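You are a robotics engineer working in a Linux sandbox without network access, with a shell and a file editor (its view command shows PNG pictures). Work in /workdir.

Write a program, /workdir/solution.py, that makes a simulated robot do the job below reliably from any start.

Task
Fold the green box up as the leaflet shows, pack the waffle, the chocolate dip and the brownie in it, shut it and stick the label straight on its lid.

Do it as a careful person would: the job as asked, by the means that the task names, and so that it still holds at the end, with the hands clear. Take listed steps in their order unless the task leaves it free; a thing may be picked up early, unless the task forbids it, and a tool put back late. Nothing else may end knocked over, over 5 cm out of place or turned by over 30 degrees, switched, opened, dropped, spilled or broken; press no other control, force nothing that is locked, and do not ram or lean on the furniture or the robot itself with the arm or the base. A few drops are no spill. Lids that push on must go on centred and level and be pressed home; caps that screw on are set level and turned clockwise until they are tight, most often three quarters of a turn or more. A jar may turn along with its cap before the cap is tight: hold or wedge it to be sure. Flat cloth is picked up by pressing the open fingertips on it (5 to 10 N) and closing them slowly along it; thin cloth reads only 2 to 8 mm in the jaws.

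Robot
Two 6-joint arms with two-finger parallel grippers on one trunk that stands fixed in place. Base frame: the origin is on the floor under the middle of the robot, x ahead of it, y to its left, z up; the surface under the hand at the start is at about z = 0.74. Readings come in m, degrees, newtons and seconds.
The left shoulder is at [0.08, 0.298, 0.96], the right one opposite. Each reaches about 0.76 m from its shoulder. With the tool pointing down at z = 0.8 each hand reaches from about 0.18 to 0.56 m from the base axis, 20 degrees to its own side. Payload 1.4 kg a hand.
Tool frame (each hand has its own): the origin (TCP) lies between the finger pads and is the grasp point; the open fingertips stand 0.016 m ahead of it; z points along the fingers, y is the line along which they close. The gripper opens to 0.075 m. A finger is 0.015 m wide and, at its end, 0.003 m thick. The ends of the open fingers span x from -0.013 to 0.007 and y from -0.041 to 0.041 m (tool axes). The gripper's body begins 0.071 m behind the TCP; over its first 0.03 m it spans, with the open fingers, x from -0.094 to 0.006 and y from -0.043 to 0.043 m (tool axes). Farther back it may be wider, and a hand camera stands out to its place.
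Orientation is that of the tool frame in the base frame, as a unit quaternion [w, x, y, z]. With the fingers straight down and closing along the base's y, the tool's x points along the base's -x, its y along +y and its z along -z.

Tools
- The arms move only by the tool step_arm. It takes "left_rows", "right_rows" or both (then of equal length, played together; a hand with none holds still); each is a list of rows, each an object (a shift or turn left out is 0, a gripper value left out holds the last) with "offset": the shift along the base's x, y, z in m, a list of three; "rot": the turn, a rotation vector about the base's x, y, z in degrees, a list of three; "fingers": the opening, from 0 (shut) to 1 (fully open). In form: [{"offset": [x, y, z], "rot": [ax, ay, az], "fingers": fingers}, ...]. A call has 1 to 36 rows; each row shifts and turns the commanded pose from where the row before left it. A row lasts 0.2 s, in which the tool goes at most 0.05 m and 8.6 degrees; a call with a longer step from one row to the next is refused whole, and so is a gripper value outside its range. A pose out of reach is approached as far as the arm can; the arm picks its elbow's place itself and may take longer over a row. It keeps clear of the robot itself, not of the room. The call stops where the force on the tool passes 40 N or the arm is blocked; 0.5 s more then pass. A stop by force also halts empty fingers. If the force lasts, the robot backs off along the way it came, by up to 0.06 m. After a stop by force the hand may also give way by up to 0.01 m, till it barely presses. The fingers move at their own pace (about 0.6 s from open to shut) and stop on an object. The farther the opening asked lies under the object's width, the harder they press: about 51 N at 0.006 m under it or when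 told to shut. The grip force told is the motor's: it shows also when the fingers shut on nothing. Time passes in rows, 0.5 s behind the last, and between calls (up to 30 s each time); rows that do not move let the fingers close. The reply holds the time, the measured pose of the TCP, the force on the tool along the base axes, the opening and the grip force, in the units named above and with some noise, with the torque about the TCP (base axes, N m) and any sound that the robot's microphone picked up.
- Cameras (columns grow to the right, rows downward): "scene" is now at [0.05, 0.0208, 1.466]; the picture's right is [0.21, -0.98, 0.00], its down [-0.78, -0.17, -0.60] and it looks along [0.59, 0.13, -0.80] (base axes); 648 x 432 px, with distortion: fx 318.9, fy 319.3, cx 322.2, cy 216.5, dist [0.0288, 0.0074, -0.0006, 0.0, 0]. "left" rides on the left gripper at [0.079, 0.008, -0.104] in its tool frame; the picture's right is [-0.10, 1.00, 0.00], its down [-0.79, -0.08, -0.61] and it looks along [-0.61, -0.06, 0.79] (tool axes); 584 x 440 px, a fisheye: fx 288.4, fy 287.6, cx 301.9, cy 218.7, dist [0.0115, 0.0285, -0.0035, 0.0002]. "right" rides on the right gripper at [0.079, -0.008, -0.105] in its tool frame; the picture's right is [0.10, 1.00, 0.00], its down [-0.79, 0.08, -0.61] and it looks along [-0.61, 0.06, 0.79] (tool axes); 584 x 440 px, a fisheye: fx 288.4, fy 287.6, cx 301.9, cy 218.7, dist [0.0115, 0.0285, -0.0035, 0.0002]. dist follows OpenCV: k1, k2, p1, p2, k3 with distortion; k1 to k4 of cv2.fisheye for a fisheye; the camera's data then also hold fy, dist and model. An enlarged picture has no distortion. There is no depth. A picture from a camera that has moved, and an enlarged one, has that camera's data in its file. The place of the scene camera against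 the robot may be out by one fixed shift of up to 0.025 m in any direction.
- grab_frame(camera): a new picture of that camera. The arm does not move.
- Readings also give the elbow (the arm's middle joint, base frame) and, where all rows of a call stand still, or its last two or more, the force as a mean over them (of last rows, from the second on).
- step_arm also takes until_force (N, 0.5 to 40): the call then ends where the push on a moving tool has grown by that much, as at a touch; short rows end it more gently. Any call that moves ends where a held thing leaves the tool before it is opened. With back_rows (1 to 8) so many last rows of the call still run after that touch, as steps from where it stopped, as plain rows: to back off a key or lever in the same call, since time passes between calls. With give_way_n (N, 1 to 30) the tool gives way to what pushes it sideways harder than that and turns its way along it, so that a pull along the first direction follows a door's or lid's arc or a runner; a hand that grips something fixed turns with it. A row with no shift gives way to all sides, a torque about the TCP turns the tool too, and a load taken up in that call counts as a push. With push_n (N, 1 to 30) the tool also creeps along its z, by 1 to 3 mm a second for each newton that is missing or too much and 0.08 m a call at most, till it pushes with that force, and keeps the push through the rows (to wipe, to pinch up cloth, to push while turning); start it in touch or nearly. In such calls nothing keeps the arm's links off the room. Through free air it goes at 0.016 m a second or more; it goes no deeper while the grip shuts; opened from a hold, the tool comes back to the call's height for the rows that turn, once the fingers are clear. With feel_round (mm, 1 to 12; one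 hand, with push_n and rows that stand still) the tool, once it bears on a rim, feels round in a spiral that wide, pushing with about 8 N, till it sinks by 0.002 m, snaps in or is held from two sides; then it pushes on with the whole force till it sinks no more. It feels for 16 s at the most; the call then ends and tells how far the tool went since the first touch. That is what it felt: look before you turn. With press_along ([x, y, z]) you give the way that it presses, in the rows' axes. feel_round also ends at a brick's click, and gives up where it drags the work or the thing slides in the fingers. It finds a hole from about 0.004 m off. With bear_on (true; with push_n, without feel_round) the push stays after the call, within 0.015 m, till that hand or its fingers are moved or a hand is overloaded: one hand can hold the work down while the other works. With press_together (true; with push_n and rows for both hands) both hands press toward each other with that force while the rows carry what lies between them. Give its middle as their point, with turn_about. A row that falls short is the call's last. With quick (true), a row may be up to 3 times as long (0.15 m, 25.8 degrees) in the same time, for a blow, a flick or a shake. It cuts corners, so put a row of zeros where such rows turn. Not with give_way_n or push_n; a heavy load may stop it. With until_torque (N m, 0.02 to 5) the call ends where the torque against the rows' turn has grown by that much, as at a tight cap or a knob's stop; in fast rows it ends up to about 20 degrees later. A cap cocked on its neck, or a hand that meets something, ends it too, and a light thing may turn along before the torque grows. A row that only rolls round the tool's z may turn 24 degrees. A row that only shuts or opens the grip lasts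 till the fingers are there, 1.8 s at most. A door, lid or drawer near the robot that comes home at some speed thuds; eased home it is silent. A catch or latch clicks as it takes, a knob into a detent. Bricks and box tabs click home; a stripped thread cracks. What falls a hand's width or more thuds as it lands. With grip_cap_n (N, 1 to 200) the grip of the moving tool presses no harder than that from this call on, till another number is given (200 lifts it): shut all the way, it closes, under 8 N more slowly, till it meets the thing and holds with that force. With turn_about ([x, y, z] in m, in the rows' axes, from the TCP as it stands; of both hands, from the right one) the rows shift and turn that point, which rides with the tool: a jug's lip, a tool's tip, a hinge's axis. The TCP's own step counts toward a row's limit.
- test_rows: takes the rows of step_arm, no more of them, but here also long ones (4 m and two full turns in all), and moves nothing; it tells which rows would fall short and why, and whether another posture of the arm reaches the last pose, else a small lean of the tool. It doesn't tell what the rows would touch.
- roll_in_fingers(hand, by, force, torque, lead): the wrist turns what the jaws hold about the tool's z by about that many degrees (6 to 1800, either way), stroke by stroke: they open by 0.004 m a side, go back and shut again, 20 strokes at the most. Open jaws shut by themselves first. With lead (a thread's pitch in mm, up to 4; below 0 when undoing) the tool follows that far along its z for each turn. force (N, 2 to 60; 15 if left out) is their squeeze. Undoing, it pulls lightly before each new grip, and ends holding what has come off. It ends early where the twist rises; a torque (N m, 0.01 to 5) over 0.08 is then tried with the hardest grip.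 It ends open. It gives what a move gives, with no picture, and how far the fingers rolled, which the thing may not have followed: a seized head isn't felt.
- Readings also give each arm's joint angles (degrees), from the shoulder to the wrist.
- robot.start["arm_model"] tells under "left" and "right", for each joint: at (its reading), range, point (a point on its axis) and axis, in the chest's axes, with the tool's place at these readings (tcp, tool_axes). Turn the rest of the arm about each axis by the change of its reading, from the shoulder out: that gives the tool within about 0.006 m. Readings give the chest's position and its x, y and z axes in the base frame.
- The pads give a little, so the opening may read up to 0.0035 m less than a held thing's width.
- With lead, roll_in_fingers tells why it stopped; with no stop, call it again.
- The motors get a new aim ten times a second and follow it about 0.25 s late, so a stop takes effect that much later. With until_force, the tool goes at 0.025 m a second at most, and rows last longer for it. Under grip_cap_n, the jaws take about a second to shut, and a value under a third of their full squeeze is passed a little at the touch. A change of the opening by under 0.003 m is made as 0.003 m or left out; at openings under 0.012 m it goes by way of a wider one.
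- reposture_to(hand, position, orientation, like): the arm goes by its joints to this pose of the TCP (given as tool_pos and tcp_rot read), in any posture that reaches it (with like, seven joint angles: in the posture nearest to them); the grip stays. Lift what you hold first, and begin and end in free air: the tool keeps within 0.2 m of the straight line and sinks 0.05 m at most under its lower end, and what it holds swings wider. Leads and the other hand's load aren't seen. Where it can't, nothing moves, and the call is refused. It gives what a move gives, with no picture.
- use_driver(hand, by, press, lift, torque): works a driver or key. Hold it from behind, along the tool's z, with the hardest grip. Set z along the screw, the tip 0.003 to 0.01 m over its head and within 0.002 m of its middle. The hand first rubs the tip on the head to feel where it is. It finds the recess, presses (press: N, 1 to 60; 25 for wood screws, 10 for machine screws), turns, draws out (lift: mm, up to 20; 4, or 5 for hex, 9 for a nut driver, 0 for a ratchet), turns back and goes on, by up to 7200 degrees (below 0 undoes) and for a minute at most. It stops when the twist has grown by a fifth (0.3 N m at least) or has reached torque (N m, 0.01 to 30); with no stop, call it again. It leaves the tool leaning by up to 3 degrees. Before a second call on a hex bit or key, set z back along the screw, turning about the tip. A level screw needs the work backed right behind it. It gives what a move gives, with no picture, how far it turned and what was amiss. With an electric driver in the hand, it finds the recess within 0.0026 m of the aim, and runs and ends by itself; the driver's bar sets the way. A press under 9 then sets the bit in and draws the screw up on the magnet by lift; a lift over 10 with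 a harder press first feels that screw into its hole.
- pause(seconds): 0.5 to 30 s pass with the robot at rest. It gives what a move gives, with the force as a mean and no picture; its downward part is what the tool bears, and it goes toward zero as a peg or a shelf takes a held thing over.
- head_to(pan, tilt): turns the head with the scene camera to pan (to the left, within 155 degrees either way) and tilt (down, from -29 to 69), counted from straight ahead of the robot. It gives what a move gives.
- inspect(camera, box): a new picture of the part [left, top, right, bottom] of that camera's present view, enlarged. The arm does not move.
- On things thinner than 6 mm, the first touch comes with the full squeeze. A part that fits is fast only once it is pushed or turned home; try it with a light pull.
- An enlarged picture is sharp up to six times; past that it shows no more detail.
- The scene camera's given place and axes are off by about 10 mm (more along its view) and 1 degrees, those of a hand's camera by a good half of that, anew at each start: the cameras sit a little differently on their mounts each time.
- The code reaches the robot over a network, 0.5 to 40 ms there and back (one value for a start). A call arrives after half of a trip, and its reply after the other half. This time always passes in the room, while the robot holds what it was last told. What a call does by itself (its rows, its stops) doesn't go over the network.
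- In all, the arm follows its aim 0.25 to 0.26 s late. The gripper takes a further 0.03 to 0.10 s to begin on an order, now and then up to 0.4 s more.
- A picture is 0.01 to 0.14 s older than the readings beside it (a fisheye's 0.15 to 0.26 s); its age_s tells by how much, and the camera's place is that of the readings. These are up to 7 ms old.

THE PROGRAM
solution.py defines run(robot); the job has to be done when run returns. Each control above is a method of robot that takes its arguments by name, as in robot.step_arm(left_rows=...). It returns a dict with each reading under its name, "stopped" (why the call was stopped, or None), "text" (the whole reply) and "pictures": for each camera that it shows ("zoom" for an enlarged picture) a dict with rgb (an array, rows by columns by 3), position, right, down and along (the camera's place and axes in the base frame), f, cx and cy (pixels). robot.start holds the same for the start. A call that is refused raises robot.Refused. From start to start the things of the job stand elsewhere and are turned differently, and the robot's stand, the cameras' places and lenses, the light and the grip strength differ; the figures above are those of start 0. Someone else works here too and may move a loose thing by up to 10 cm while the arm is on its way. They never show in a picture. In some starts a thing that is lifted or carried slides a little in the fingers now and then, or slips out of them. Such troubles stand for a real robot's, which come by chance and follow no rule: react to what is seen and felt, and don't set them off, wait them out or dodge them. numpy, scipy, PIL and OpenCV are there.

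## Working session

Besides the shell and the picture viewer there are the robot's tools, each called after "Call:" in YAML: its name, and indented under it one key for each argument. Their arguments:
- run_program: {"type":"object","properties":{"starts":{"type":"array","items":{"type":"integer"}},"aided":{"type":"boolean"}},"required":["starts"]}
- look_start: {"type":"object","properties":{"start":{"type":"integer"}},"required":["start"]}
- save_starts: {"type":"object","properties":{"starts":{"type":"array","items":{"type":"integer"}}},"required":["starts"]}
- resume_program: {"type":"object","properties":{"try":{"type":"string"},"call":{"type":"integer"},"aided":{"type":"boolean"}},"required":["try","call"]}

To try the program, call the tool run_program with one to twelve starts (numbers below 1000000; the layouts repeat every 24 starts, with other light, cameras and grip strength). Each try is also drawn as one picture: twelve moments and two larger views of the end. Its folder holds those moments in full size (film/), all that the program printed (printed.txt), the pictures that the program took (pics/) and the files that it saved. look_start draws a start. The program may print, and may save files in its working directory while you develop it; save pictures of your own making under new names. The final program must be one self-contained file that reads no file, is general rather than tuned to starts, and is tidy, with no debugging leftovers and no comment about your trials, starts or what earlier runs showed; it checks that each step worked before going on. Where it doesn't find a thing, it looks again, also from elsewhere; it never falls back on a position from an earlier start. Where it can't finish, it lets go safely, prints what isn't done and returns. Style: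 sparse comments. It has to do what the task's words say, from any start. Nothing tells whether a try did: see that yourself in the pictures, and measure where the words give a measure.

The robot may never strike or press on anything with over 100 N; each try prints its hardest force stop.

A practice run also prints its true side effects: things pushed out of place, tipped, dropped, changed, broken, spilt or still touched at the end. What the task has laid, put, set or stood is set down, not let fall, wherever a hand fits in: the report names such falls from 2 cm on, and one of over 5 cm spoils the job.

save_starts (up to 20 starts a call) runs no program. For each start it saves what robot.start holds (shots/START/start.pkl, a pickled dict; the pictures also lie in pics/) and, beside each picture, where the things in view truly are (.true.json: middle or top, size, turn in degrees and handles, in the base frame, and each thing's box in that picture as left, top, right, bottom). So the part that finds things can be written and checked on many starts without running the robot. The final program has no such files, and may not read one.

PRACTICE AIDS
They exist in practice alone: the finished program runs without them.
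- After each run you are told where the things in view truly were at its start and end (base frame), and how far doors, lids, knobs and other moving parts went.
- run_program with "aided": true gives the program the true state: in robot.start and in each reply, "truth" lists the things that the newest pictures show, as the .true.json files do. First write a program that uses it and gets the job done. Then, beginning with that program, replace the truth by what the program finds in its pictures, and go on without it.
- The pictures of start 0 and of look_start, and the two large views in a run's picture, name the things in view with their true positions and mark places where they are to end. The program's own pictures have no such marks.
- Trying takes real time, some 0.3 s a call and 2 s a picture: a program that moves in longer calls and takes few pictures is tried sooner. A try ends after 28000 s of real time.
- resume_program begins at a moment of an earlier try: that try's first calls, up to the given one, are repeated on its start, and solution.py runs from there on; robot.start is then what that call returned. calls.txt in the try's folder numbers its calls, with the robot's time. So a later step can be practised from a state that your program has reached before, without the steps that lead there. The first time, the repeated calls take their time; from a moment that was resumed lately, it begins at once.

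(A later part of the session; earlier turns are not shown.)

```bash
cd /workdir; python3 -c "import mujoco; print(mujoco.__version__)"; python3 -m pip list 2>/dev/null | head -40; cd runs/004_start0; cat log.txt; python3 -c "
import cv2,numpy as np
r=lambda n:cv2.resize(cv2.imread(n+'.png'),(648,436))
g=lambda im:(255*(im/255.)**0.6).astype('uint8')
cv2.imwrite('/workdir/tmp/a.jpg',g(np.vstack([np.hstack([r(n) for n in row]) for row in [['g0','g1','g2'],['g3','g4','g5'],['g6','g7','g8'],['g9','h0','h1']]])))
"
```

```text
3.10.0
left [0.25 0.5  1.  ] err mm [-1.5 -0.2  0.2] rot [ 1.  -0.1  0.6] [-2.2, -2.1, -1.5] None 2.2
right [ 0.4  -0.02  0.9 ] err mm [-1.6 -0.3  5.3] rot [ 0.8 -0.6  0.5] [-5.8, -2.9, -0.6] None 4.9
right [ 0.4  -0.02  0.9 ] err mm [-1.9 -0.5  5.4] rot [ 0.7 -0.5  0.5] [-5.5, -2.8, -1.3] None 6.1
right [ 0.4  -0.02  0.9 ] err mm [-1.6 -0.4  5.4] rot [ 0.7 -0.6  0.5] [-3.5, -2.0, -0.1] None 7.8
right [ 0.4  -0.02  0.9 ] err mm [-1.6 -0.4  5.4] rot [ 0.7 -0.6  0.5] [-2.5, -2.3, -1.2] None 8.9
right [ 0.4  -0.02  0.9 ] err mm [-1.2 -1.7 -9.7] rot [-0.7  1.2 -1. ] [3.8, 3.2, -0.2] None 12.4
right [ 0.4  -0.02  0.9 ] err mm [-1.2 -1.7 -9.9] rot [-0.9  1.2 -0.6] [4.2, 3.9, 0.7] None 13.5
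right [ 0.4  -0.02  0.9 ] err mm [ 0.7 -1.9 -8.5] rot [-1.5  1.  -0.4] [3.8, 3.0, 1.1] None 15.8
right [ 0.4  -0.02  0.9 ] err mm [ 0.9 -1.6 -8.4] rot [-1.4  1.  -0.4] [3.6, 2.2, 0.0] None 16.9
right [ 0.4  -0.02  0.9 ] err mm [2.6 0.8 6.2] rot [-0.5 -1.8  0.1] [0.7, 0.1, 0.7] None 20.3
right [ 0.4  -0.02  0.9 ] err mm [2.6 0.9 6.2] rot [-0.5 -1.6  0.1] [-0.4, 0.5, 0.6] None 21.5
right [ 0.4  -0.02  0.9 ] err mm [2.4 0.8 6.4] rot [-0.4 -1.6  0.1] [-0.3, 0.1, 0.3] None 23.1
right [ 0.4  -0.02  0.9 ] err mm [2.4 0.7 6.3] rot [-0.4 -1.6  0.1] [-0.7, -0.9, 1.6] None 24.2
right [ 0.4  -0.02  0.9 ] err mm [-1.2 -1.4 -6.9] rot [-0.8  1.1  0.5] [2.5, 0.7, -0.5] None 26.1
right [ 0.4  -0.02  0.9 ] err mm [-0.9 -1.4 -6.8] rot [-0.8  1.   0.4] [2.7, 0.5, -2.0] None 27.2
right [ 0.4  -0.02  0.9 ] err mm [-0.3 -0.8 -7.2] rot [-0.4  1.9 -0.1] [2.9, 1.9, -1.5] None 30.0
right [ 0.4  -0.02  0.9 ] err mm [-0.3 -0.9 -7.1] rot [-0.5  1.7 -0.1] [2.4, 0.7, -2.0] None 31.2
right [ 0.4  -0.02  0.9 ] err mm [ 1.3 -0.1  5.1] rot [0.7 0.2 0.1] [0.3, -0.3, 2.2] None 33.8
right [ 0.4  -0.02  0.9 ] err mm [1.3 0.2 4. ] rot [0.6 0.4 0. ] [0.2, -0.3, 1.6] None 35.0
right [ 0.4  -0.02  0.9 ] err mm [-1.7 -0.9  0. ] rot [-0.7 -0.2 -0.2] [-2.1, -0.4, 2.1] None 39.0
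right [ 0.4  -0.02  0.9 ] err mm [-1.6 -0.8  0.1] rot [-0.6 -0.2 -0.2] [-1.1, -0.3, 1.5] None 40.1
right [ 0.4  -0.02  0.9 ] err mm [ 0.5 -0.5  4.1] rot [ 0.7 -0.3 -1. ] [-3.5, -2.8, 0.5] None 42.9
right [ 0.4   -0.02   0.898] err mm [ 0.7 -0.4  6. ] rot [ 0.8 -0.3 -0.8] [-1.1, -1.8, -0.1] None 44.1
right [ 0.4   -0.02   0.896] err mm [ 1.  -0.1  8. ] rot [ 0.9 -0.3 -0.8] [0.1, -0.2, 1.2] None 45.2
right [ 0.4   -0.02   0.894] err mm [1.7 0.3 9. ] rot [ 1.  -0.6 -0.7] [1.6, -0.1, 0.6] None 46.4
right [ 0.4   -0.02   0.892] err mm [2.1 0.6 9.6] rot [ 1.  -0.6 -0.7] [0.4, 0.2, 2.3] None 47.5
right [ 0.4  -0.02  0.89] err mm [ 2.1  0.6 10.2] rot [ 1.  -0.6 -0.7] [0.2, -0.2, 1.6] None 48.7
right [ 0.4   -0.02   0.888] err mm [1.8 0.7 8.9] rot [ 0.9 -0.5 -0.7] [0.3, 0.4, 1.4] None 49.8
right [ 0.4  -0.02  0.89] err mm [1.6 0.6 6.9] rot [ 0.9 -0.5 -0.7] [-1.0, -0.7, 0.5] None 51.0
right [ 0.4   -0.02   0.892] err mm [1.4 0.5 5. ] rot [ 0.9 -0.5 -0.7] [-1.8, -2.2, -0.4] None 52.1
right [ 0.4   -0.02   0.894] err mm [ 0.5 -0.5  3.2] rot [ 0.7 -0.2 -0.7] [-3.0, -1.9, -0.6] None 53.3
right [ 0.4   -0.02   0.896] err mm [ 0.  -0.8  3.5] rot [ 0.6 -0.1 -0.7] [-4.0, -1.8, -1.6] None 54.4
right [ 0.4   -0.02   0.898] err mm [-0.6 -1.   2.4] rot [ 0.5  0.  -0.7] [-3.5, -2.9, -1.3] None 55.6
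right [ 0.4  -0.02  0.9 ] err mm [-0.3 -0.7  3. ] rot [ 0.6 -0.1 -0.7] [-4.9, -3.0, -1.7] None 56.7
right [ 0.402 -0.02   0.9  ] err mm [-0.4 -0.2  5.1] rot [ 0.7 -0.3 -0.7] [-5.3, -3.6, -1.0] None 57.9
right [ 0.404 -0.02   0.9  ] err mm [-1.2  0.3  6.4] rot [ 0.8 -0.3 -0.6] [-5.5, -3.8, -2.0] None 59.0
right [ 0.406 -0.02   0.9  ] err mm [-1.3  0.4  6.5] rot [ 0.8 -0.3 -0.6] [-5.7, -3.1, -2.0] None 60.2
right [ 0.408 -0.02   0.9  ] err mm [-1.5  1.2  6. ] rot [ 0.8 -0.3 -0.6] [-5.3, -2.9, -1.5] None 61.3
right [ 0.41 -0.02  0.9 ] err mm [-1.8  2.1  6.4] rot [ 0.8 -0.3 -0.5] [-5.2, -3.8, -1.5] None 62.5
right [ 0.412 -0.02   0.9  ] err mm [-2.2  2.7  5.6] rot [ 0.8 -0.5 -0.3] [-5.9, -4.0, -1.5] None 63.6
right [ 0.41 -0.02  0.9 ] err mm [-0.   3.1  5.7] rot [ 0.8 -0.6 -0.3] [0.8, 1.2, 0.7] None 64.8
right [ 0.408 -0.02   0.9  ] err mm [-0.8  1.7  1.7] rot [ 0.3  0.2 -0.3] [2.3, 1.5, 1.1] None 65.9
right [ 0.406 -0.02   0.9  ] err mm [-0.3  1.  -0.9] rot [ 0.1  0.5 -0.2] [4.2, 1.7, 0.9] None 67.1
right [ 0.404 -0.02   0.9  ] err mm [-0.8 -0.3 -6.2] rot [-0.3  1.1 -0.2] [4.0, 2.5, 1.2] None 68.2
right [ 0.402 -0.02   0.9  ] err mm [ -0.9  -0.9 -10.4] rot [-0.6  1.6 -0.1] [5.4, 4.2, 0.7] None 69.4
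right [ 0.4  -0.02  0.9 ] err mm [ -0.3  -1.5 -10.4] rot [-0.6  1.5 -0.1] [5.2, 3.5, 0.8] None 70.5
[0.3994, -0.0216, 0.8897]
```

View /workdir/tmp/a.jpg

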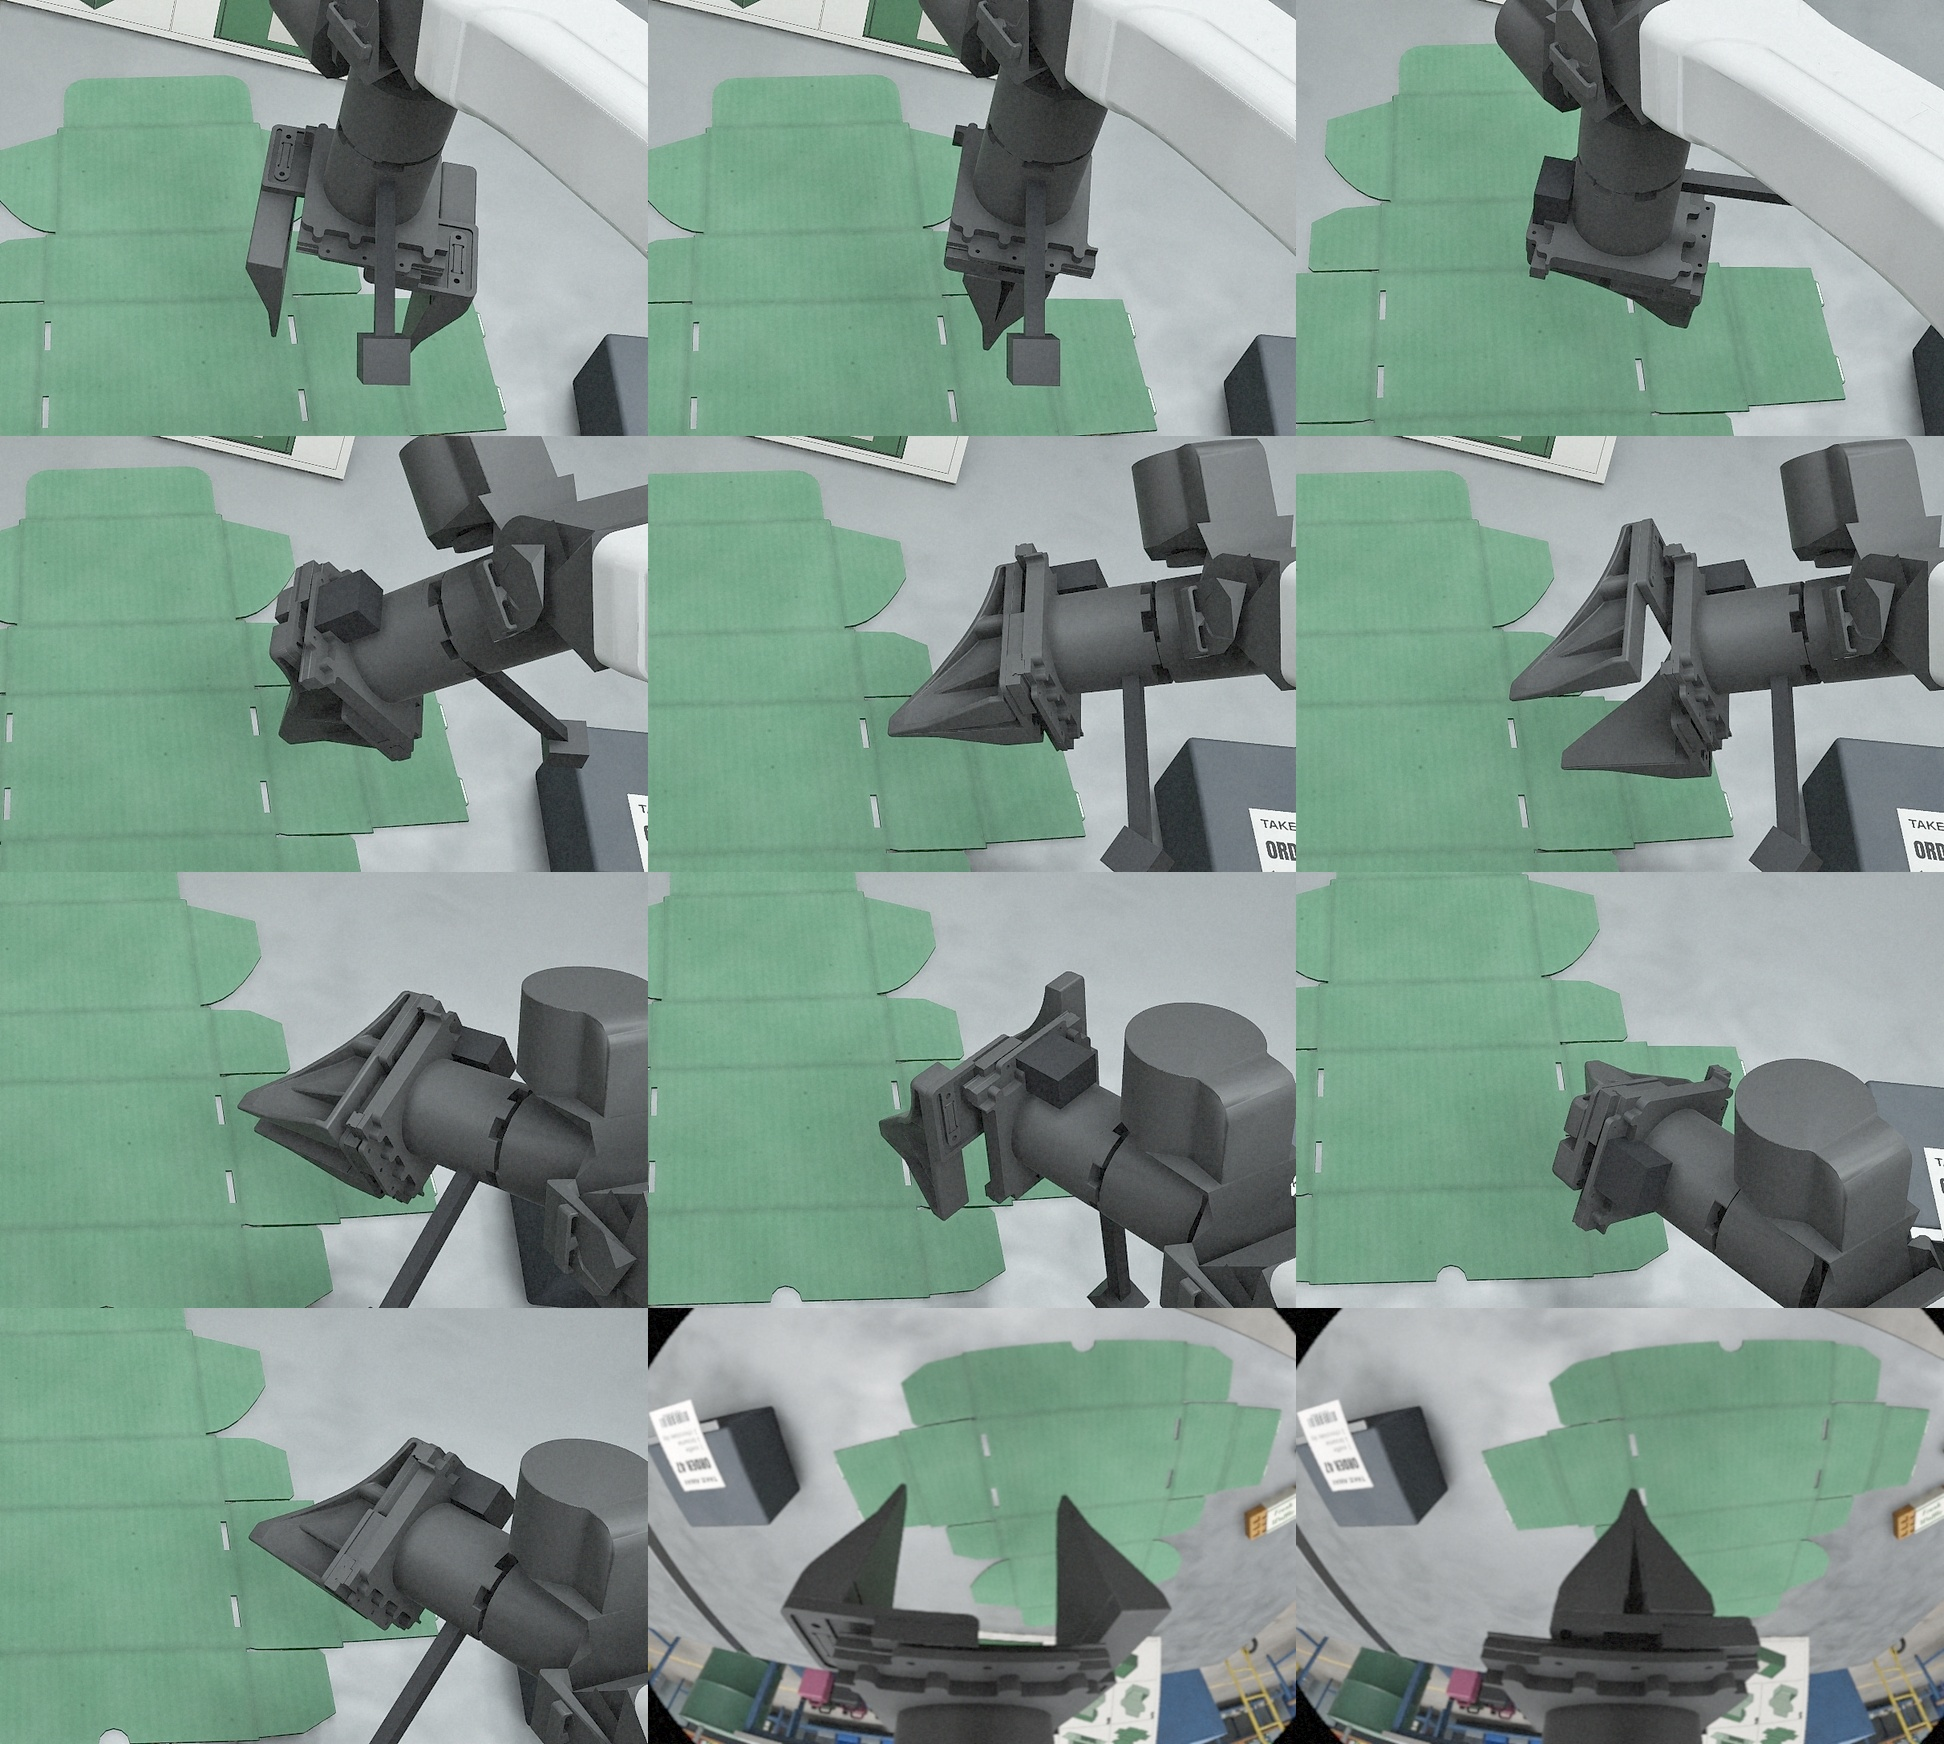

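```bash
cd /workdir; cat > tmp/rect.py <<'EOF'
import json,numpy as np,cv2
from scipy.spatial.transform import Rotation as Ro
from scipy.optimize import least_squares
from scipy.ndimage import map_coordinates, gaussian_filter
cams=[]
for i in (6,7,8,9):
    c=json.load(open(f'runs/003_start0/pics/00{i}_zoom.json')); c['im']=cv2.imread(f'runs/003_start0/pics/00{i}_zoom.png').astype(np.float32); cams.append(c)
a=np.radians(-75.8); B=np.array([[np.cos(a),-np.sin(a),0],[np.sin(a),np.cos(a),0],[0,0,1]]); c0=np.array([0.432,0.085,0.742])
def proj(c,P,x):
    R=Ro.from_rotvec(x[3:6]).as_matrix()@np.array([c['right'],c['down'],c['along']]).T
    d=(P@B.T+c0-np.array(c['position'])-x[:3])@R
    return np.stack([c['f']*d[...,0]/d[...,2]+c['cx'],c['f']*d[...,1]/d[...,2]+c['cy']],-1)
U,V=np.meshgrid(np.arange(-260,260.01,0.5),np.arange(320,-140.01,-0.5)); P=np.stack([U,V,0*U],-1)/1000
def rect(x):
    out=None
    for c in cams:
        p=proj(c,P,x).astype(np.float32); w=cv2.remap(c['im'],p[...,0],p[...,1],cv2.INTER_CUBIC)
        m=(p[...,0]>1)&(p[...,0]<646)&(p[...,1]>1)&(p[...,1]<434)
        out=w if out is None else np.where(m[...,None],w,out)
    return out
# points picked on the 1.5x mosaic: (camera, px, py, u, v) with known crease coordinates
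K=[(1,598,414,-100,-61.6),(1,609,94,-100,61.6),(1,387,420,-171.4,None),(1,416,99,-171.4,None),
   (2,1324-972,398,100,-61.6),(2,1277-972,78,100,61.6),(2,1534-972,392,171.4,None),(2,1469-972,75,171.4,None),
   (3,226,836-654,None,249.1),(3,698,823-654,None,249.1),(3,219,1080-654,None,129.7),(3,731,1066-654,None,129.7),(3,194,1241-654,-100,61.6),(3,776,1223-654,100,61.6)]
def back(c,px,x):
    R=Ro.from_rotvec(x[3:6]).as_matrix()@np.array([c['right'],c['down'],c['along']]).T
    d=R@np.array([(px[0]-c['cx'])/c['f'],(px[1]-c['cy'])/c['f'],1]); o=np.array(c['position'])+x[:3]
    return ((o+d*(c0[2]-o[2])/d[2]-c0)@B)[:2]*1000
def res(x):
    r=[];q=[]
    for k,px,py,u,v in K:
        w=back(cams[k],((px+.5)/1.5-.5,(py+.5)/1.5-.5),x);q.append(w)
        if u is not None:r.append(w[0]-u)
        if v is not None:r.append(w[1]-v)
    r+=[q[8][0]+q[9][0],q[10][0]+q[11][0],q[2][1]+q[3][1],q[6][1]+q[7][1],q[2][1]-q[6][1]]
    return np.r_[r,x[:3]*30,x[3:]*20]
s=least_squares(res,np.zeros(6)); print(np.round(s.x,4),np.round(s.fun,1))
im=rect(s.x); cv2.imwrite('tmp/rect.png',im)
g=(im[...,1]-(im[...,0]+im[...,2])/2); g=gaussian_filter(g,0.7)
m=(g>0.5*np.median(g[g>15])).astype(np.uint8)
cs,hi=cv2.findContours(m,cv2.RETR_CCOMP,cv2.CHAIN_APPROX_NONE)
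for c in sorted(cs,key=len)[::-1][:7]:
    if len(c)<40: continue
    p=cv2.approxPolyDP(c,1.6,True)[:,0]
    print([(float(U[y,x]),float(V[y,x])) for x,y in p])
EOF
python3 tmp/rect.py
```

```text
[ 0.0148  0.0046 -0.0219  0.0183 -0.0171  0.0114] [-0.  -1.4  0.2  0.7  0.5 -0.   0.1 -1.5 -0.2  1.4 -0.5 -0.4 -1.3 -1.1
  1.1  1.2  0.3  1.7  0.3  2.5  0.1 -0.2 -0.6 -1.   0.1  0.4  0.1 -0.7
  0.4 -0.3  0.2]
[(-242.0, 50.5), (-245.0, 23.0), (-243.0, 19.0), (-243.0, -19.5), (-245.5, -22.0), (-244.0, -29.0), (-244.0, -40.0), (-245.5, -42.5), (-243.0, -45.0), (-242.5, -55.0), (-173.0, -58.0), (-171.5, -59.0), (-171.0, -62.5), (-108.5, -62.5), (-104.0, -61.0), (-100.0, -62.5), (-100.5, -65.0), (-153.0, -65.0), (-156.5, -68.5), (-156.5, -110.5), (-132.0, -124.5), (-103.0, -126.5), (-98.0, -129.0), (-12.0, -129.0), (-10.0, -124.0), (-5.5, -119.5), (1.0, -118.0), (5.5, -119.5), (9.0, -123.0), (11.0, -129.0), (99.0, -129.0), (100.5, -127.0), (130.5, -125.0), (156.0, -110.5), (156.0, -69.0), (152.0, -65.0), (100.0, -65.0), (100.0, -62.5), (104.0, -61.5), (110.0, -63.0), (167.5, -63.0), (170.5, -62.0), (171.5, -58.5), (242.0, -55.5), (242.0, -45.5), (245.0, -42.5), (243.5, -41.0), (243.5, -24.0), (244.5, -22.5), (242.0, -20.0), (242.0, 18.0), (245.0, 22.0), (243.5, 23.5), (243.5, 40.0), (244.5, 42.5), (242.5, 44.0), (242.0, 55.0), (171.5, 58.0), (169.5, 62.5), (111.5, 63.0), (104.0, 61.0), (99.5, 62.5), (100.0, 64.5), (150.0, 64.5), (153.5, 65.5), (156.5, 70.0), (156.5, 110.5), (131.0, 125.0), (101.0, 126.5), (98.0, 129.5), (93.0, 129.5), (92.0, 130.5), (93.5, 132.5), (101.0, 133.5), (110.5, 137.5), (120.0, 144.0), (131.0, 155.0), (144.0, 172.5), (150.0, 182.5), (150.0, 221.0), (92.5, 242.0), (91.5, 248.5), (87.5, 249.0), (86.5, 250.5), (87.0, 285.5), (85.0, 297.5), (79.0, 305.5), (73.5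, 309.0), (65.0, 311.0), (-67.0, 311.0), (-74.0, 309.5), (-80.0, 306.0), (-86.0, 297.0), (-87.5, 290.0), (-87.0, 251.5), (-88.5, 249.0), (-91.0, 249.5), (-92.5, 248.5), (-93.0, 243.0), (-96.0, 241.0), (-150.5, 222.0), (-151.0, 219.0), (-150.5, 182.5), (-142.0, 169.0), (-132.0, 156.0), (-120.5, 144.5), (-110.5, 137.5), (-102.0, 134.0), (-94.0, 133.0), (-92.5, 130.5), (-99.5, 129.5), (-101.5, 127.0), (-131.0, 125.5), (-155.5, 112.5), (-157.0, 111.0), (-156.5, 68.5), (-151.0, 65.0), (-101.0, 65.0), (-100.0, 62.5), (-103.0, 61.0), (-109.0, 63.0), (-171.0, 62.5), (-171.5, 59.0), (-173.0, 58.0), (-184.5, 58.5), (-240.0, 56.0)]
[(-98.5, 45.5), (-94.0, 44.5), (-94.0, 20.0), (-95.5, 19.0), (-99.0, 20.0), (-99.5, 41.5)]
[(98.0, -19.5), (98.5, -45.0), (96.0, -46.0), (93.5, -45.0), (93.5, -20.5)]
[(95.0, 45.5), (98.5, 44.5), (98.5, 20.0), (97.5, 19.0), (93.5, 20.0), (93.5, 44.5)]
[(-97.5, -19.0), (-94.0, -20.0), (-94.0, -44.5), (-95.0, -45.5), (-99.0, -44.5), (-99.5, -21.0)][ WARN:0@0.898] global loadsave.cpp:1063 imwrite_ Unsupported depth image for selected encoder is fallbacked to CV_8U.
```

View /workdir/tmp/rect.png

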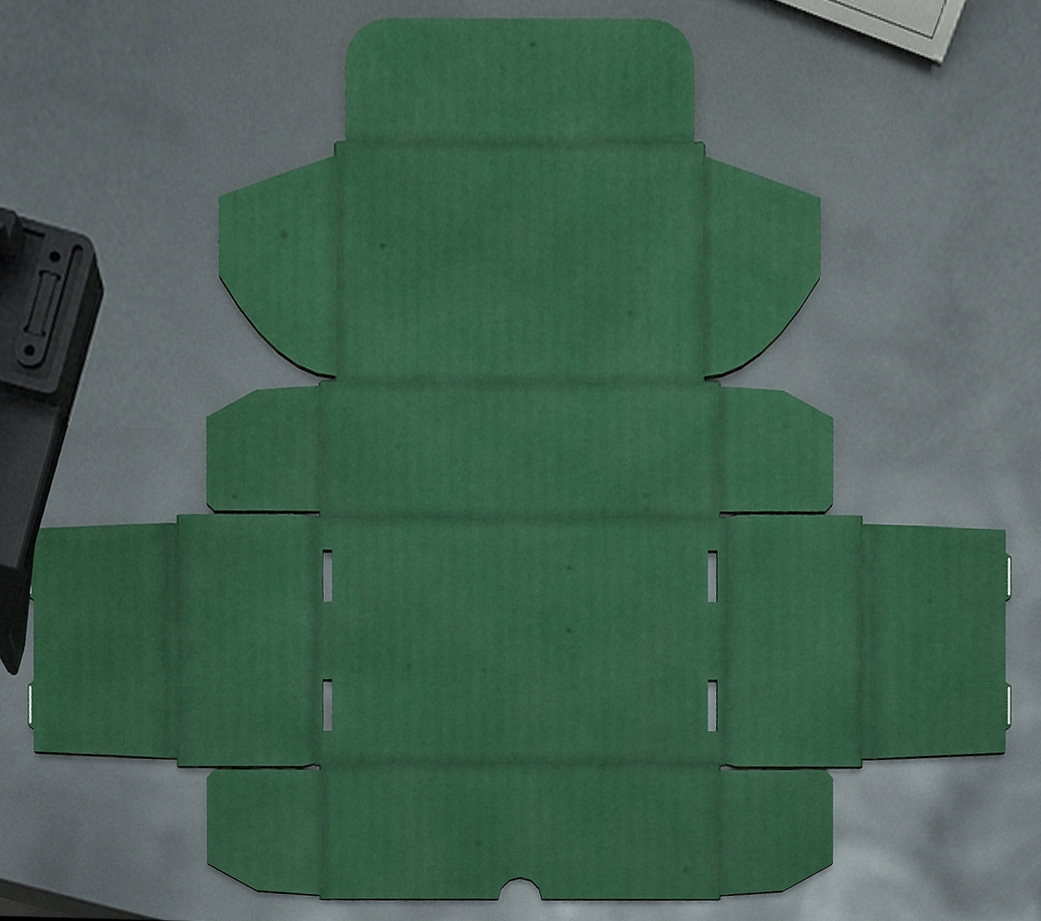

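```bash
cd /workdir; mkdir -p src exp
cat > src/00_head.py <<'EOF'
import numpy as np
import cv2
from scipy.ndimage import map_coordinates
from scipy.optimize import least_squares
from scipy.spatial.transform import Rotation

HANDS = ("left", "right")
TABLE = 0.74


# ---------------------------------------------------------------- geometry

def unit(v):
    v = np.asarray(v, float)
    return v / (np.linalg.norm(v) + 1e-12)


def expm(w):
    return cv2.Rodrigues(np.asarray(w, float))[0]


def logm(R):
    return Rotation.from_matrix(R).as_rotvec()


def rx(deg):
    return expm([np.radians(deg), 0, 0])


def ry(deg):
    return expm([0, np.radians(deg), 0])


def rz(deg):
    return expm([0, 0, np.radians(deg)])


def pose(p=(0, 0, 0), R=None):
    T = np.eye(4)
    T[:3, 3] = p
    if R is not None:
        T[:3, :3] = R
    return T


def inv(T):
    return pose(-T[:3, :3].T @ T[:3, 3], T[:3, :3].T)


def apply(T, P):
    return np.asarray(P, float) @ T[:3, :3].T + T[:3, 3]


def hinge(point, axis, rad):
    R = expm(np.asarray(axis, float) * rad)
    return pose(point - R @ point, R)


def blend(A, B, s):
    turn = logm(B[:3, :3] @ A[:3, :3].T)
    return pose(A[:3, 3] + s * (B[:3, 3] - A[:3, 3]), expm(s * turn) @ A[:3, :3])


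def gap(A, B):
    return np.linalg.norm(B[:3, 3] - A[:3, 3]), np.degrees(np.linalg.norm(logm(B[:3, :3] @ A[:3, :3].T)))


def wrap(deg):
    return (deg + 180.0) % 360.0 - 180.0


def read_pose(reply, hand):
    w, x, y, z = reply[hand + "_tcp_rot"]
    return pose(reply[hand + "_tool_pos"], Rotation.from_quat([x, y, z, w]).as_matrix())


DOWN = np.diag([-1.0, 1.0, -1.0])
REAL_JOINTS = [0, 1, 3, 4, 5, 6]


def read_joints(reply, hand):
    return np.radians(np.array(reply[hand + "_joint angles"], float)[REAL_JOINTS])


class Chain:
    """Kinematics of one arm, in the base frame."""

    def __init__(self, start, hand):
        m = start["arm_model"][hand]
        chest = pose(start["chest position"], np.array(start["chest axes"], float).T)
        self.zero = np.radians(np.array(m["at"], float)[REAL_JOINTS])
        self.low, self.high = np.radians(np.array(m["range"], float)[REAL_JOINTS]).T
        self.points = apply(chest, np.array(m["point"], float)[REAL_JOINTS])
        self.axes = np.array([chest[:3, :3] @ unit(a) for a in np.array(m["axis"], float)[REAL_JOINTS]])
        R = Rotation.from_matrix(np.array(m["tool_axes"], float).T).as_matrix()
        self.home = chest @ pose(m["tcp"], R)

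    def frames(self, q):
        T, points, axes = np.eye(4), np.zeros((6, 3)), np.zeros((6, 3))
        for i in range(6):
            points[i] = T[:3, :3] @ self.points[i] + T[:3, 3]
            axes[i] = T[:3, :3] @ self.axes[i]
            T = T @ hinge(self.points[i], self.axes[i], q[i] - self.zero[i])
        return T @ self.home, points, axes

    def fk(self, q):
        return self.frames(q)[0]

    def jacobian(self, q):
        T, points, axes = self.frames(q)
        return T, np.vstack([np.cross(axes, T[:3, 3] - points).T, axes.T])

    def ik(self, goal, q, margin=0.0):
        q = np.array(q, float)
        weight = np.array([1, 1, 1, 0.15, 0.15, 0.15])
        for _ in range(40):
            T, J = self.jacobian(q)
            e = np.r_[goal[:3, 3] - T[:3, 3], logm(goal[:3, :3] @ T[:3, :3].T)] * weight
            if np.abs(e).max() < 2e-5:
                break
            J = J * weight[:, None]
            dq = np.linalg.solve(J.T @ J + 2e-5 * np.eye(6), J.T @ e)
            dq *= min(1.0, 0.35 / (np.abs(dq).max() + 1e-9))
            q = np.clip(q + dq, self.low + margin, self.high - margin)
        return q, np.abs(e).max()
EOF
cat > build.sh <<'EOF'
#!/bin/bash
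cd /workdir; (for f in src/*.py "$@"; do cat $f; echo; echo; done) > solution.py; python3 -m py_compile solution.py && echo built
EOF
chmod +x build.sh
cat > exp/calib.py <<'EOF'
import pickle
def run(robot):
    S=robot.start; ch={h:Chain(S,h) for h in HANDS}; cmd={h:read_pose(S,h) for h in HANDS}; data=[]
    def go(h,T,f=None):
        d,a=gap(cmd[h],T); n=int(max(1,np.ceil(d/0.04),np.ceil(a/8)))
        row={'offset':list((T[:3,3]-cmd[h][:3,3])/n),'rot':list(np.degrees(logm(T[:3,:3]@cmd[h][:3,:3].T))/n)}
        if f is not None: row['fingers']=f
        r=robot.step_arm(**{h+'_rows':[row]*n+[{}]*2}); cmd[h]=T
        return r
    rng=np.random.default_rng(1)
    B=[t for t in S['truth'] if t['name']=='green box'][0]; c=np.array(B['centre'])
    park={'left':pose([0.25,0.5,1.0],DOWN),'right':pose([0.25,-0.5,1.0],DOWN)}
    go('left',park['left']); go('right',park['right'])
    scene=[robot.grab_frame(camera='scene')['pictures']['scene']]
    for h in HANDS:
        s=1 if h=='left' else -1; q=read_joints(S,h); k=0
        while k<22:
            p=np.array([rng.uniform(0.28,0.5),s*rng.uniform(-0.05,0.2)+c[1]*0.5,rng.uniform(0.84,0.92)])
            R=rx(-s*rng.uniform(-10,50))@ry(rng.uniform(-50,5))@rz(rng.uniform(-100,100))@DOWN
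            T=pose(p,R); ok=True; qq=q
            look=R@np.array([-0.61,0,0.79]); o=apply(T,[0.079,0,-0.104])
            if look[2]>-0.5: continue
            if np.linalg.norm((o+look*(0.74-o[2])/look[2]-c)[:2])>0.16: continue
            for t in np.linspace(0,1,8):
                qq,e=ch[h].ik(blend(cmd[h],T,t),qq,0.08)
                if e>1e-3: ok=False;break
            if not ok: continue
            r=go(h,T,1.0 if k%4 else 0.0); pic=robot.grab_frame(camera=h)
            r.pop('pictures'); pc=pic.pop('pictures')[h]
            data.append(dict(h=h,T=T,qprev=q,qcmd=qq,r=pic,pic=pc)); q=qq; k+=1
        go(h,park[h])
    pickle.dump(dict(S=S,data=data,scene=scene),open('calib.pkl','wb'))
EOF
./build.sh exp/calib.py
```

```text
built
```

Call:
run_program:
  starts: [0,5]
  aided: true

```text
start 0: the program ran to its end; ended at 141 s after 93 calls; force stops 0; side effects: none; picture: runs/005_start0/film.png
truly, at the start (base frame, m): green box middle [0.432, 0.085, 0.741], turned -76.0 degrees; waffle middle [0.457, 0.403, 0.749], turned 129.0 degrees; green box inside top [0.435, 0.086, 0.743], turned -76.0 degrees; chocolate dip middle [0.32, 0.573, 0.748], turned -28.0 degrees; brownie middle [0.336, 0.398, 0.748], turned 170.0 degrees; label middle [0.402, -0.283, 0.815], turned -84.0 degrees; label feeder middle [0.439, -0.279, 0.777], turned -84.0 degrees; green box left inner wall middle [0.379, 0.29, 0.741], turned to 0.0 degrees (shut 90.0, open 0.0); green box left front ear middle [0.309, 0.185, 0.741], turned to -0.0 degrees (shut 90.0, open 0.0); green box left wall top middle [0.388, 0.255, 0.741], turned to 0.0 degrees (shut 90.0, open 0.0); green box left outer wall middle [0.397, 0.219, 0.741], turned to 0.0 degrees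 (shut 90.0, open 0.0); green box left back ear middle [0.491, 0.233, 0.741], turned to 0.0 degrees (shut 90.0, open 0.0); green box front wall middle [0.339, 0.062, 0.741], turned to 0.0 degrees (shut 90.0, open 0.0); green box right inner wall middle [0.485, -0.119, 0.741], turned to 0.0 degrees (shut 90.0, open 0.0); green box back wall middle [0.524, 0.109, 0.741], turned to -0.0 degrees (shut 90.0, open 0.0); green box right front ear middle [0.372, -0.062, 0.741], turned to -0.0 degrees (shut 90.0, open 0.0)
truly, at the end (base frame, m): green box middle [0.432, 0.085, 0.741], turned -76.0 degrees; waffle middle [0.457, 0.403, 0.749], turned 129.0 degrees; green box inside top [0.435, 0.086, 0.743], turned -76.0 degrees; chocolate dip middle [0.32, 0.573, 0.748], turned -28.0 degrees; brownie middle [0.336, 0.398, 0.748], turned 170.0 degrees; label middle [0.402, -0.283, 0.815], turned -84.0 degrees; green box left inner wall middle [0.379, 0.29, 0.741], turned to 0.0 degrees (shut 90.0, open 0.0); label feeder middle [0.439, -0.279, 0.777], turned -84.0 degrees; green box left wall top middle [0.388, 0.255, 0.741], turned to 0.0 degrees (shut 90.0, open 0.0); green box left outer wall middle [0.397, 0.219, 0.741], turned to 0.0 degrees (shut 90.0, open 0.0); green box left front ear middle [0.309, 0.185, 0.741], turned to -0.0 degrees (shut 90.0, open 0.0); green box left back ear middle [0.491, 0.233, 0.741], turned to 0.0 degrees (shut 90.0, open 0.0)
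truly, parts that move: green box left inner wall turns from 90 (shut) to 0 (open) degrees: 0 at the start, 0 to 0 on the way, 0 at the end; green box left front ear turns from 90 (shut) to 0 (open) degrees: -0 at the start, -0 to -0 on the way, -0 at the end; green box left wall top turns from 90 (shut) to 0 (open) degrees: 0 at the start, 0 to 0 on the way, 0 at the end; green box left outer wall turns from 90 (shut) to 0 (open) degrees: 0 at the start, 0 to 0 on the way, 0 at the end; green box left back ear turns from 90 (shut) to 0 (open) degrees: 0 at the start, 0 to 0 on the way, 0 at the end; green box front wall turns from 90 (shut) to 0 (open) degrees: 0 at the start, 0 to 0 on the way, 0 at the end; green box right inner wall turns from 90 (shut) to 0 (open) degrees: 0 at the start, 0 to 0 on the way, 0 at the end; green box back wall turns from 90 (shut) to 0 (open) degrees: -0 at the start, -0 to -0 on the way, -0 at the end

start 5: the program ran to its end; ended at 144 s after 93 calls; force stops 0; side effects: none; picture: runs/005_start5/film.png
truly, at the start (base frame, m): green box middle [0.42, 0.042, 0.741], turned -87.0 degrees; waffle middle [0.511, 0.356, 0.749], turned 88.0 degrees; green box inside top [0.424, 0.042, 0.743], turned -87.0 degrees; chocolate dip middle [0.608, 0.376, 0.748], turned 37.0 degrees; brownie middle [0.407, 0.443, 0.748], turned 129.0 degrees; label middle [0.521, -0.252, 0.815], turned -119.0 degrees; green box right front ear middle [0.332, -0.09, 0.741], turned to -0.0 degrees (shut 90.0, open 0.0); green box front wall middle [0.325, 0.037, 0.741], turned to 0.0 degrees (shut 90.0, open 0.0); green box right outer wall middle [0.427, -0.095, 0.741], turned to 0.0 degrees (shut 90.0, open 0.0); green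 box right wall top middle [0.429, -0.133, 0.741], turned to 0.0 degrees (shut 90.0, open 0.0); green box right inner wall middle [0.43, -0.169, 0.741], turned to 0.0 degrees (shut 90.0, open 0.0); green box left front ear middle [0.319, 0.165, 0.741], turned to -0.0 degrees (shut 90.0, open 0.0); green box right back ear middle [0.52, -0.081, 0.741], turned to 0.0 degrees (shut 90.0, open 0.0); green box back wall middle [0.515, 0.047, 0.741], turned to -0.0 degrees (shut 90.0, open 0.0); green box left outer wall middle [0.413, 0.179, 0.741], turned to 0.0 degrees (shut 90.0, open 0.0); green box left wall top middle [0.411, 0.217, 0.741], turned to 0.0 degrees (shut 90.0, open 0.0)
truly, at the end (base frame, m): green box middle [0.42, 0.042, 0.741], turned -87.0 degrees; waffle middle [0.511, 0.356, 0.749], turned 88.0 degrees; green box inside top [0.424, 0.042, 0.743], turned -87.0 degrees; chocolate dip middle [0.608, 0.376, 0.748], turned 37.0 degrees; brownie middle [0.407, 0.443, 0.748], turned 129.0 degrees; label middle [0.521, -0.252, 0.815], turned -119.0 degrees; green box left inner wall middle [0.409, 0.253, 0.741], turned to 0.0 degrees (shut 90.0, open 0.0); green box left wall top middle [0.411, 0.217, 0.741], turned to 0.0 degrees (shut 90.0, open 0.0); green box left front ear middle [0.319, 0.165, 0.741], turned to -0.0 degrees (shut 90.0, open 0.0); label feeder middle [0.554, -0.271, 0.777], turned -119.0 degrees; green box left outer wall middle [0.413, 0.179, 0.741], turned to 0.0 degrees (shut 90.0, open 0.0)
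truly, parts that move: green box right front ear turns from 90 (shut) to 0 (open) degrees: -0 at the start, -0 to -0 on the way, -0 at the end; green box front wall turns from 90 (shut) to 0 (open) degrees: 0 at the start, 0 to 0 on the way, 0 at the end; green box right outer wall turns from 90 (shut) to 0 (open) degrees: 0 at the start, 0 to 0 on the way, 0 at the end; green box right wall top turns from 90 (shut) to 0 (open) degrees: 0 at the start, 0 to 0 on the way, 0 at the end; green box right inner wall turns from 90 (shut) to 0 (open) degrees: 0 at the start, 0 to 0 on the way, 0 at the end; green box left front ear turns from 90 (shut) to 0 (open) degrees: -0 at the start, -0 to -0 on the way, -0 at the end; green box right back ear turns from 90 (shut) to 0 (open) degrees: 0 at the start, 0 to 0 on the way, 0 at the end; green box back wall turns from 90 (shut) to 0 (open) degrees: -0 at the start, -0 to -0 on the way, -0 at the end
```

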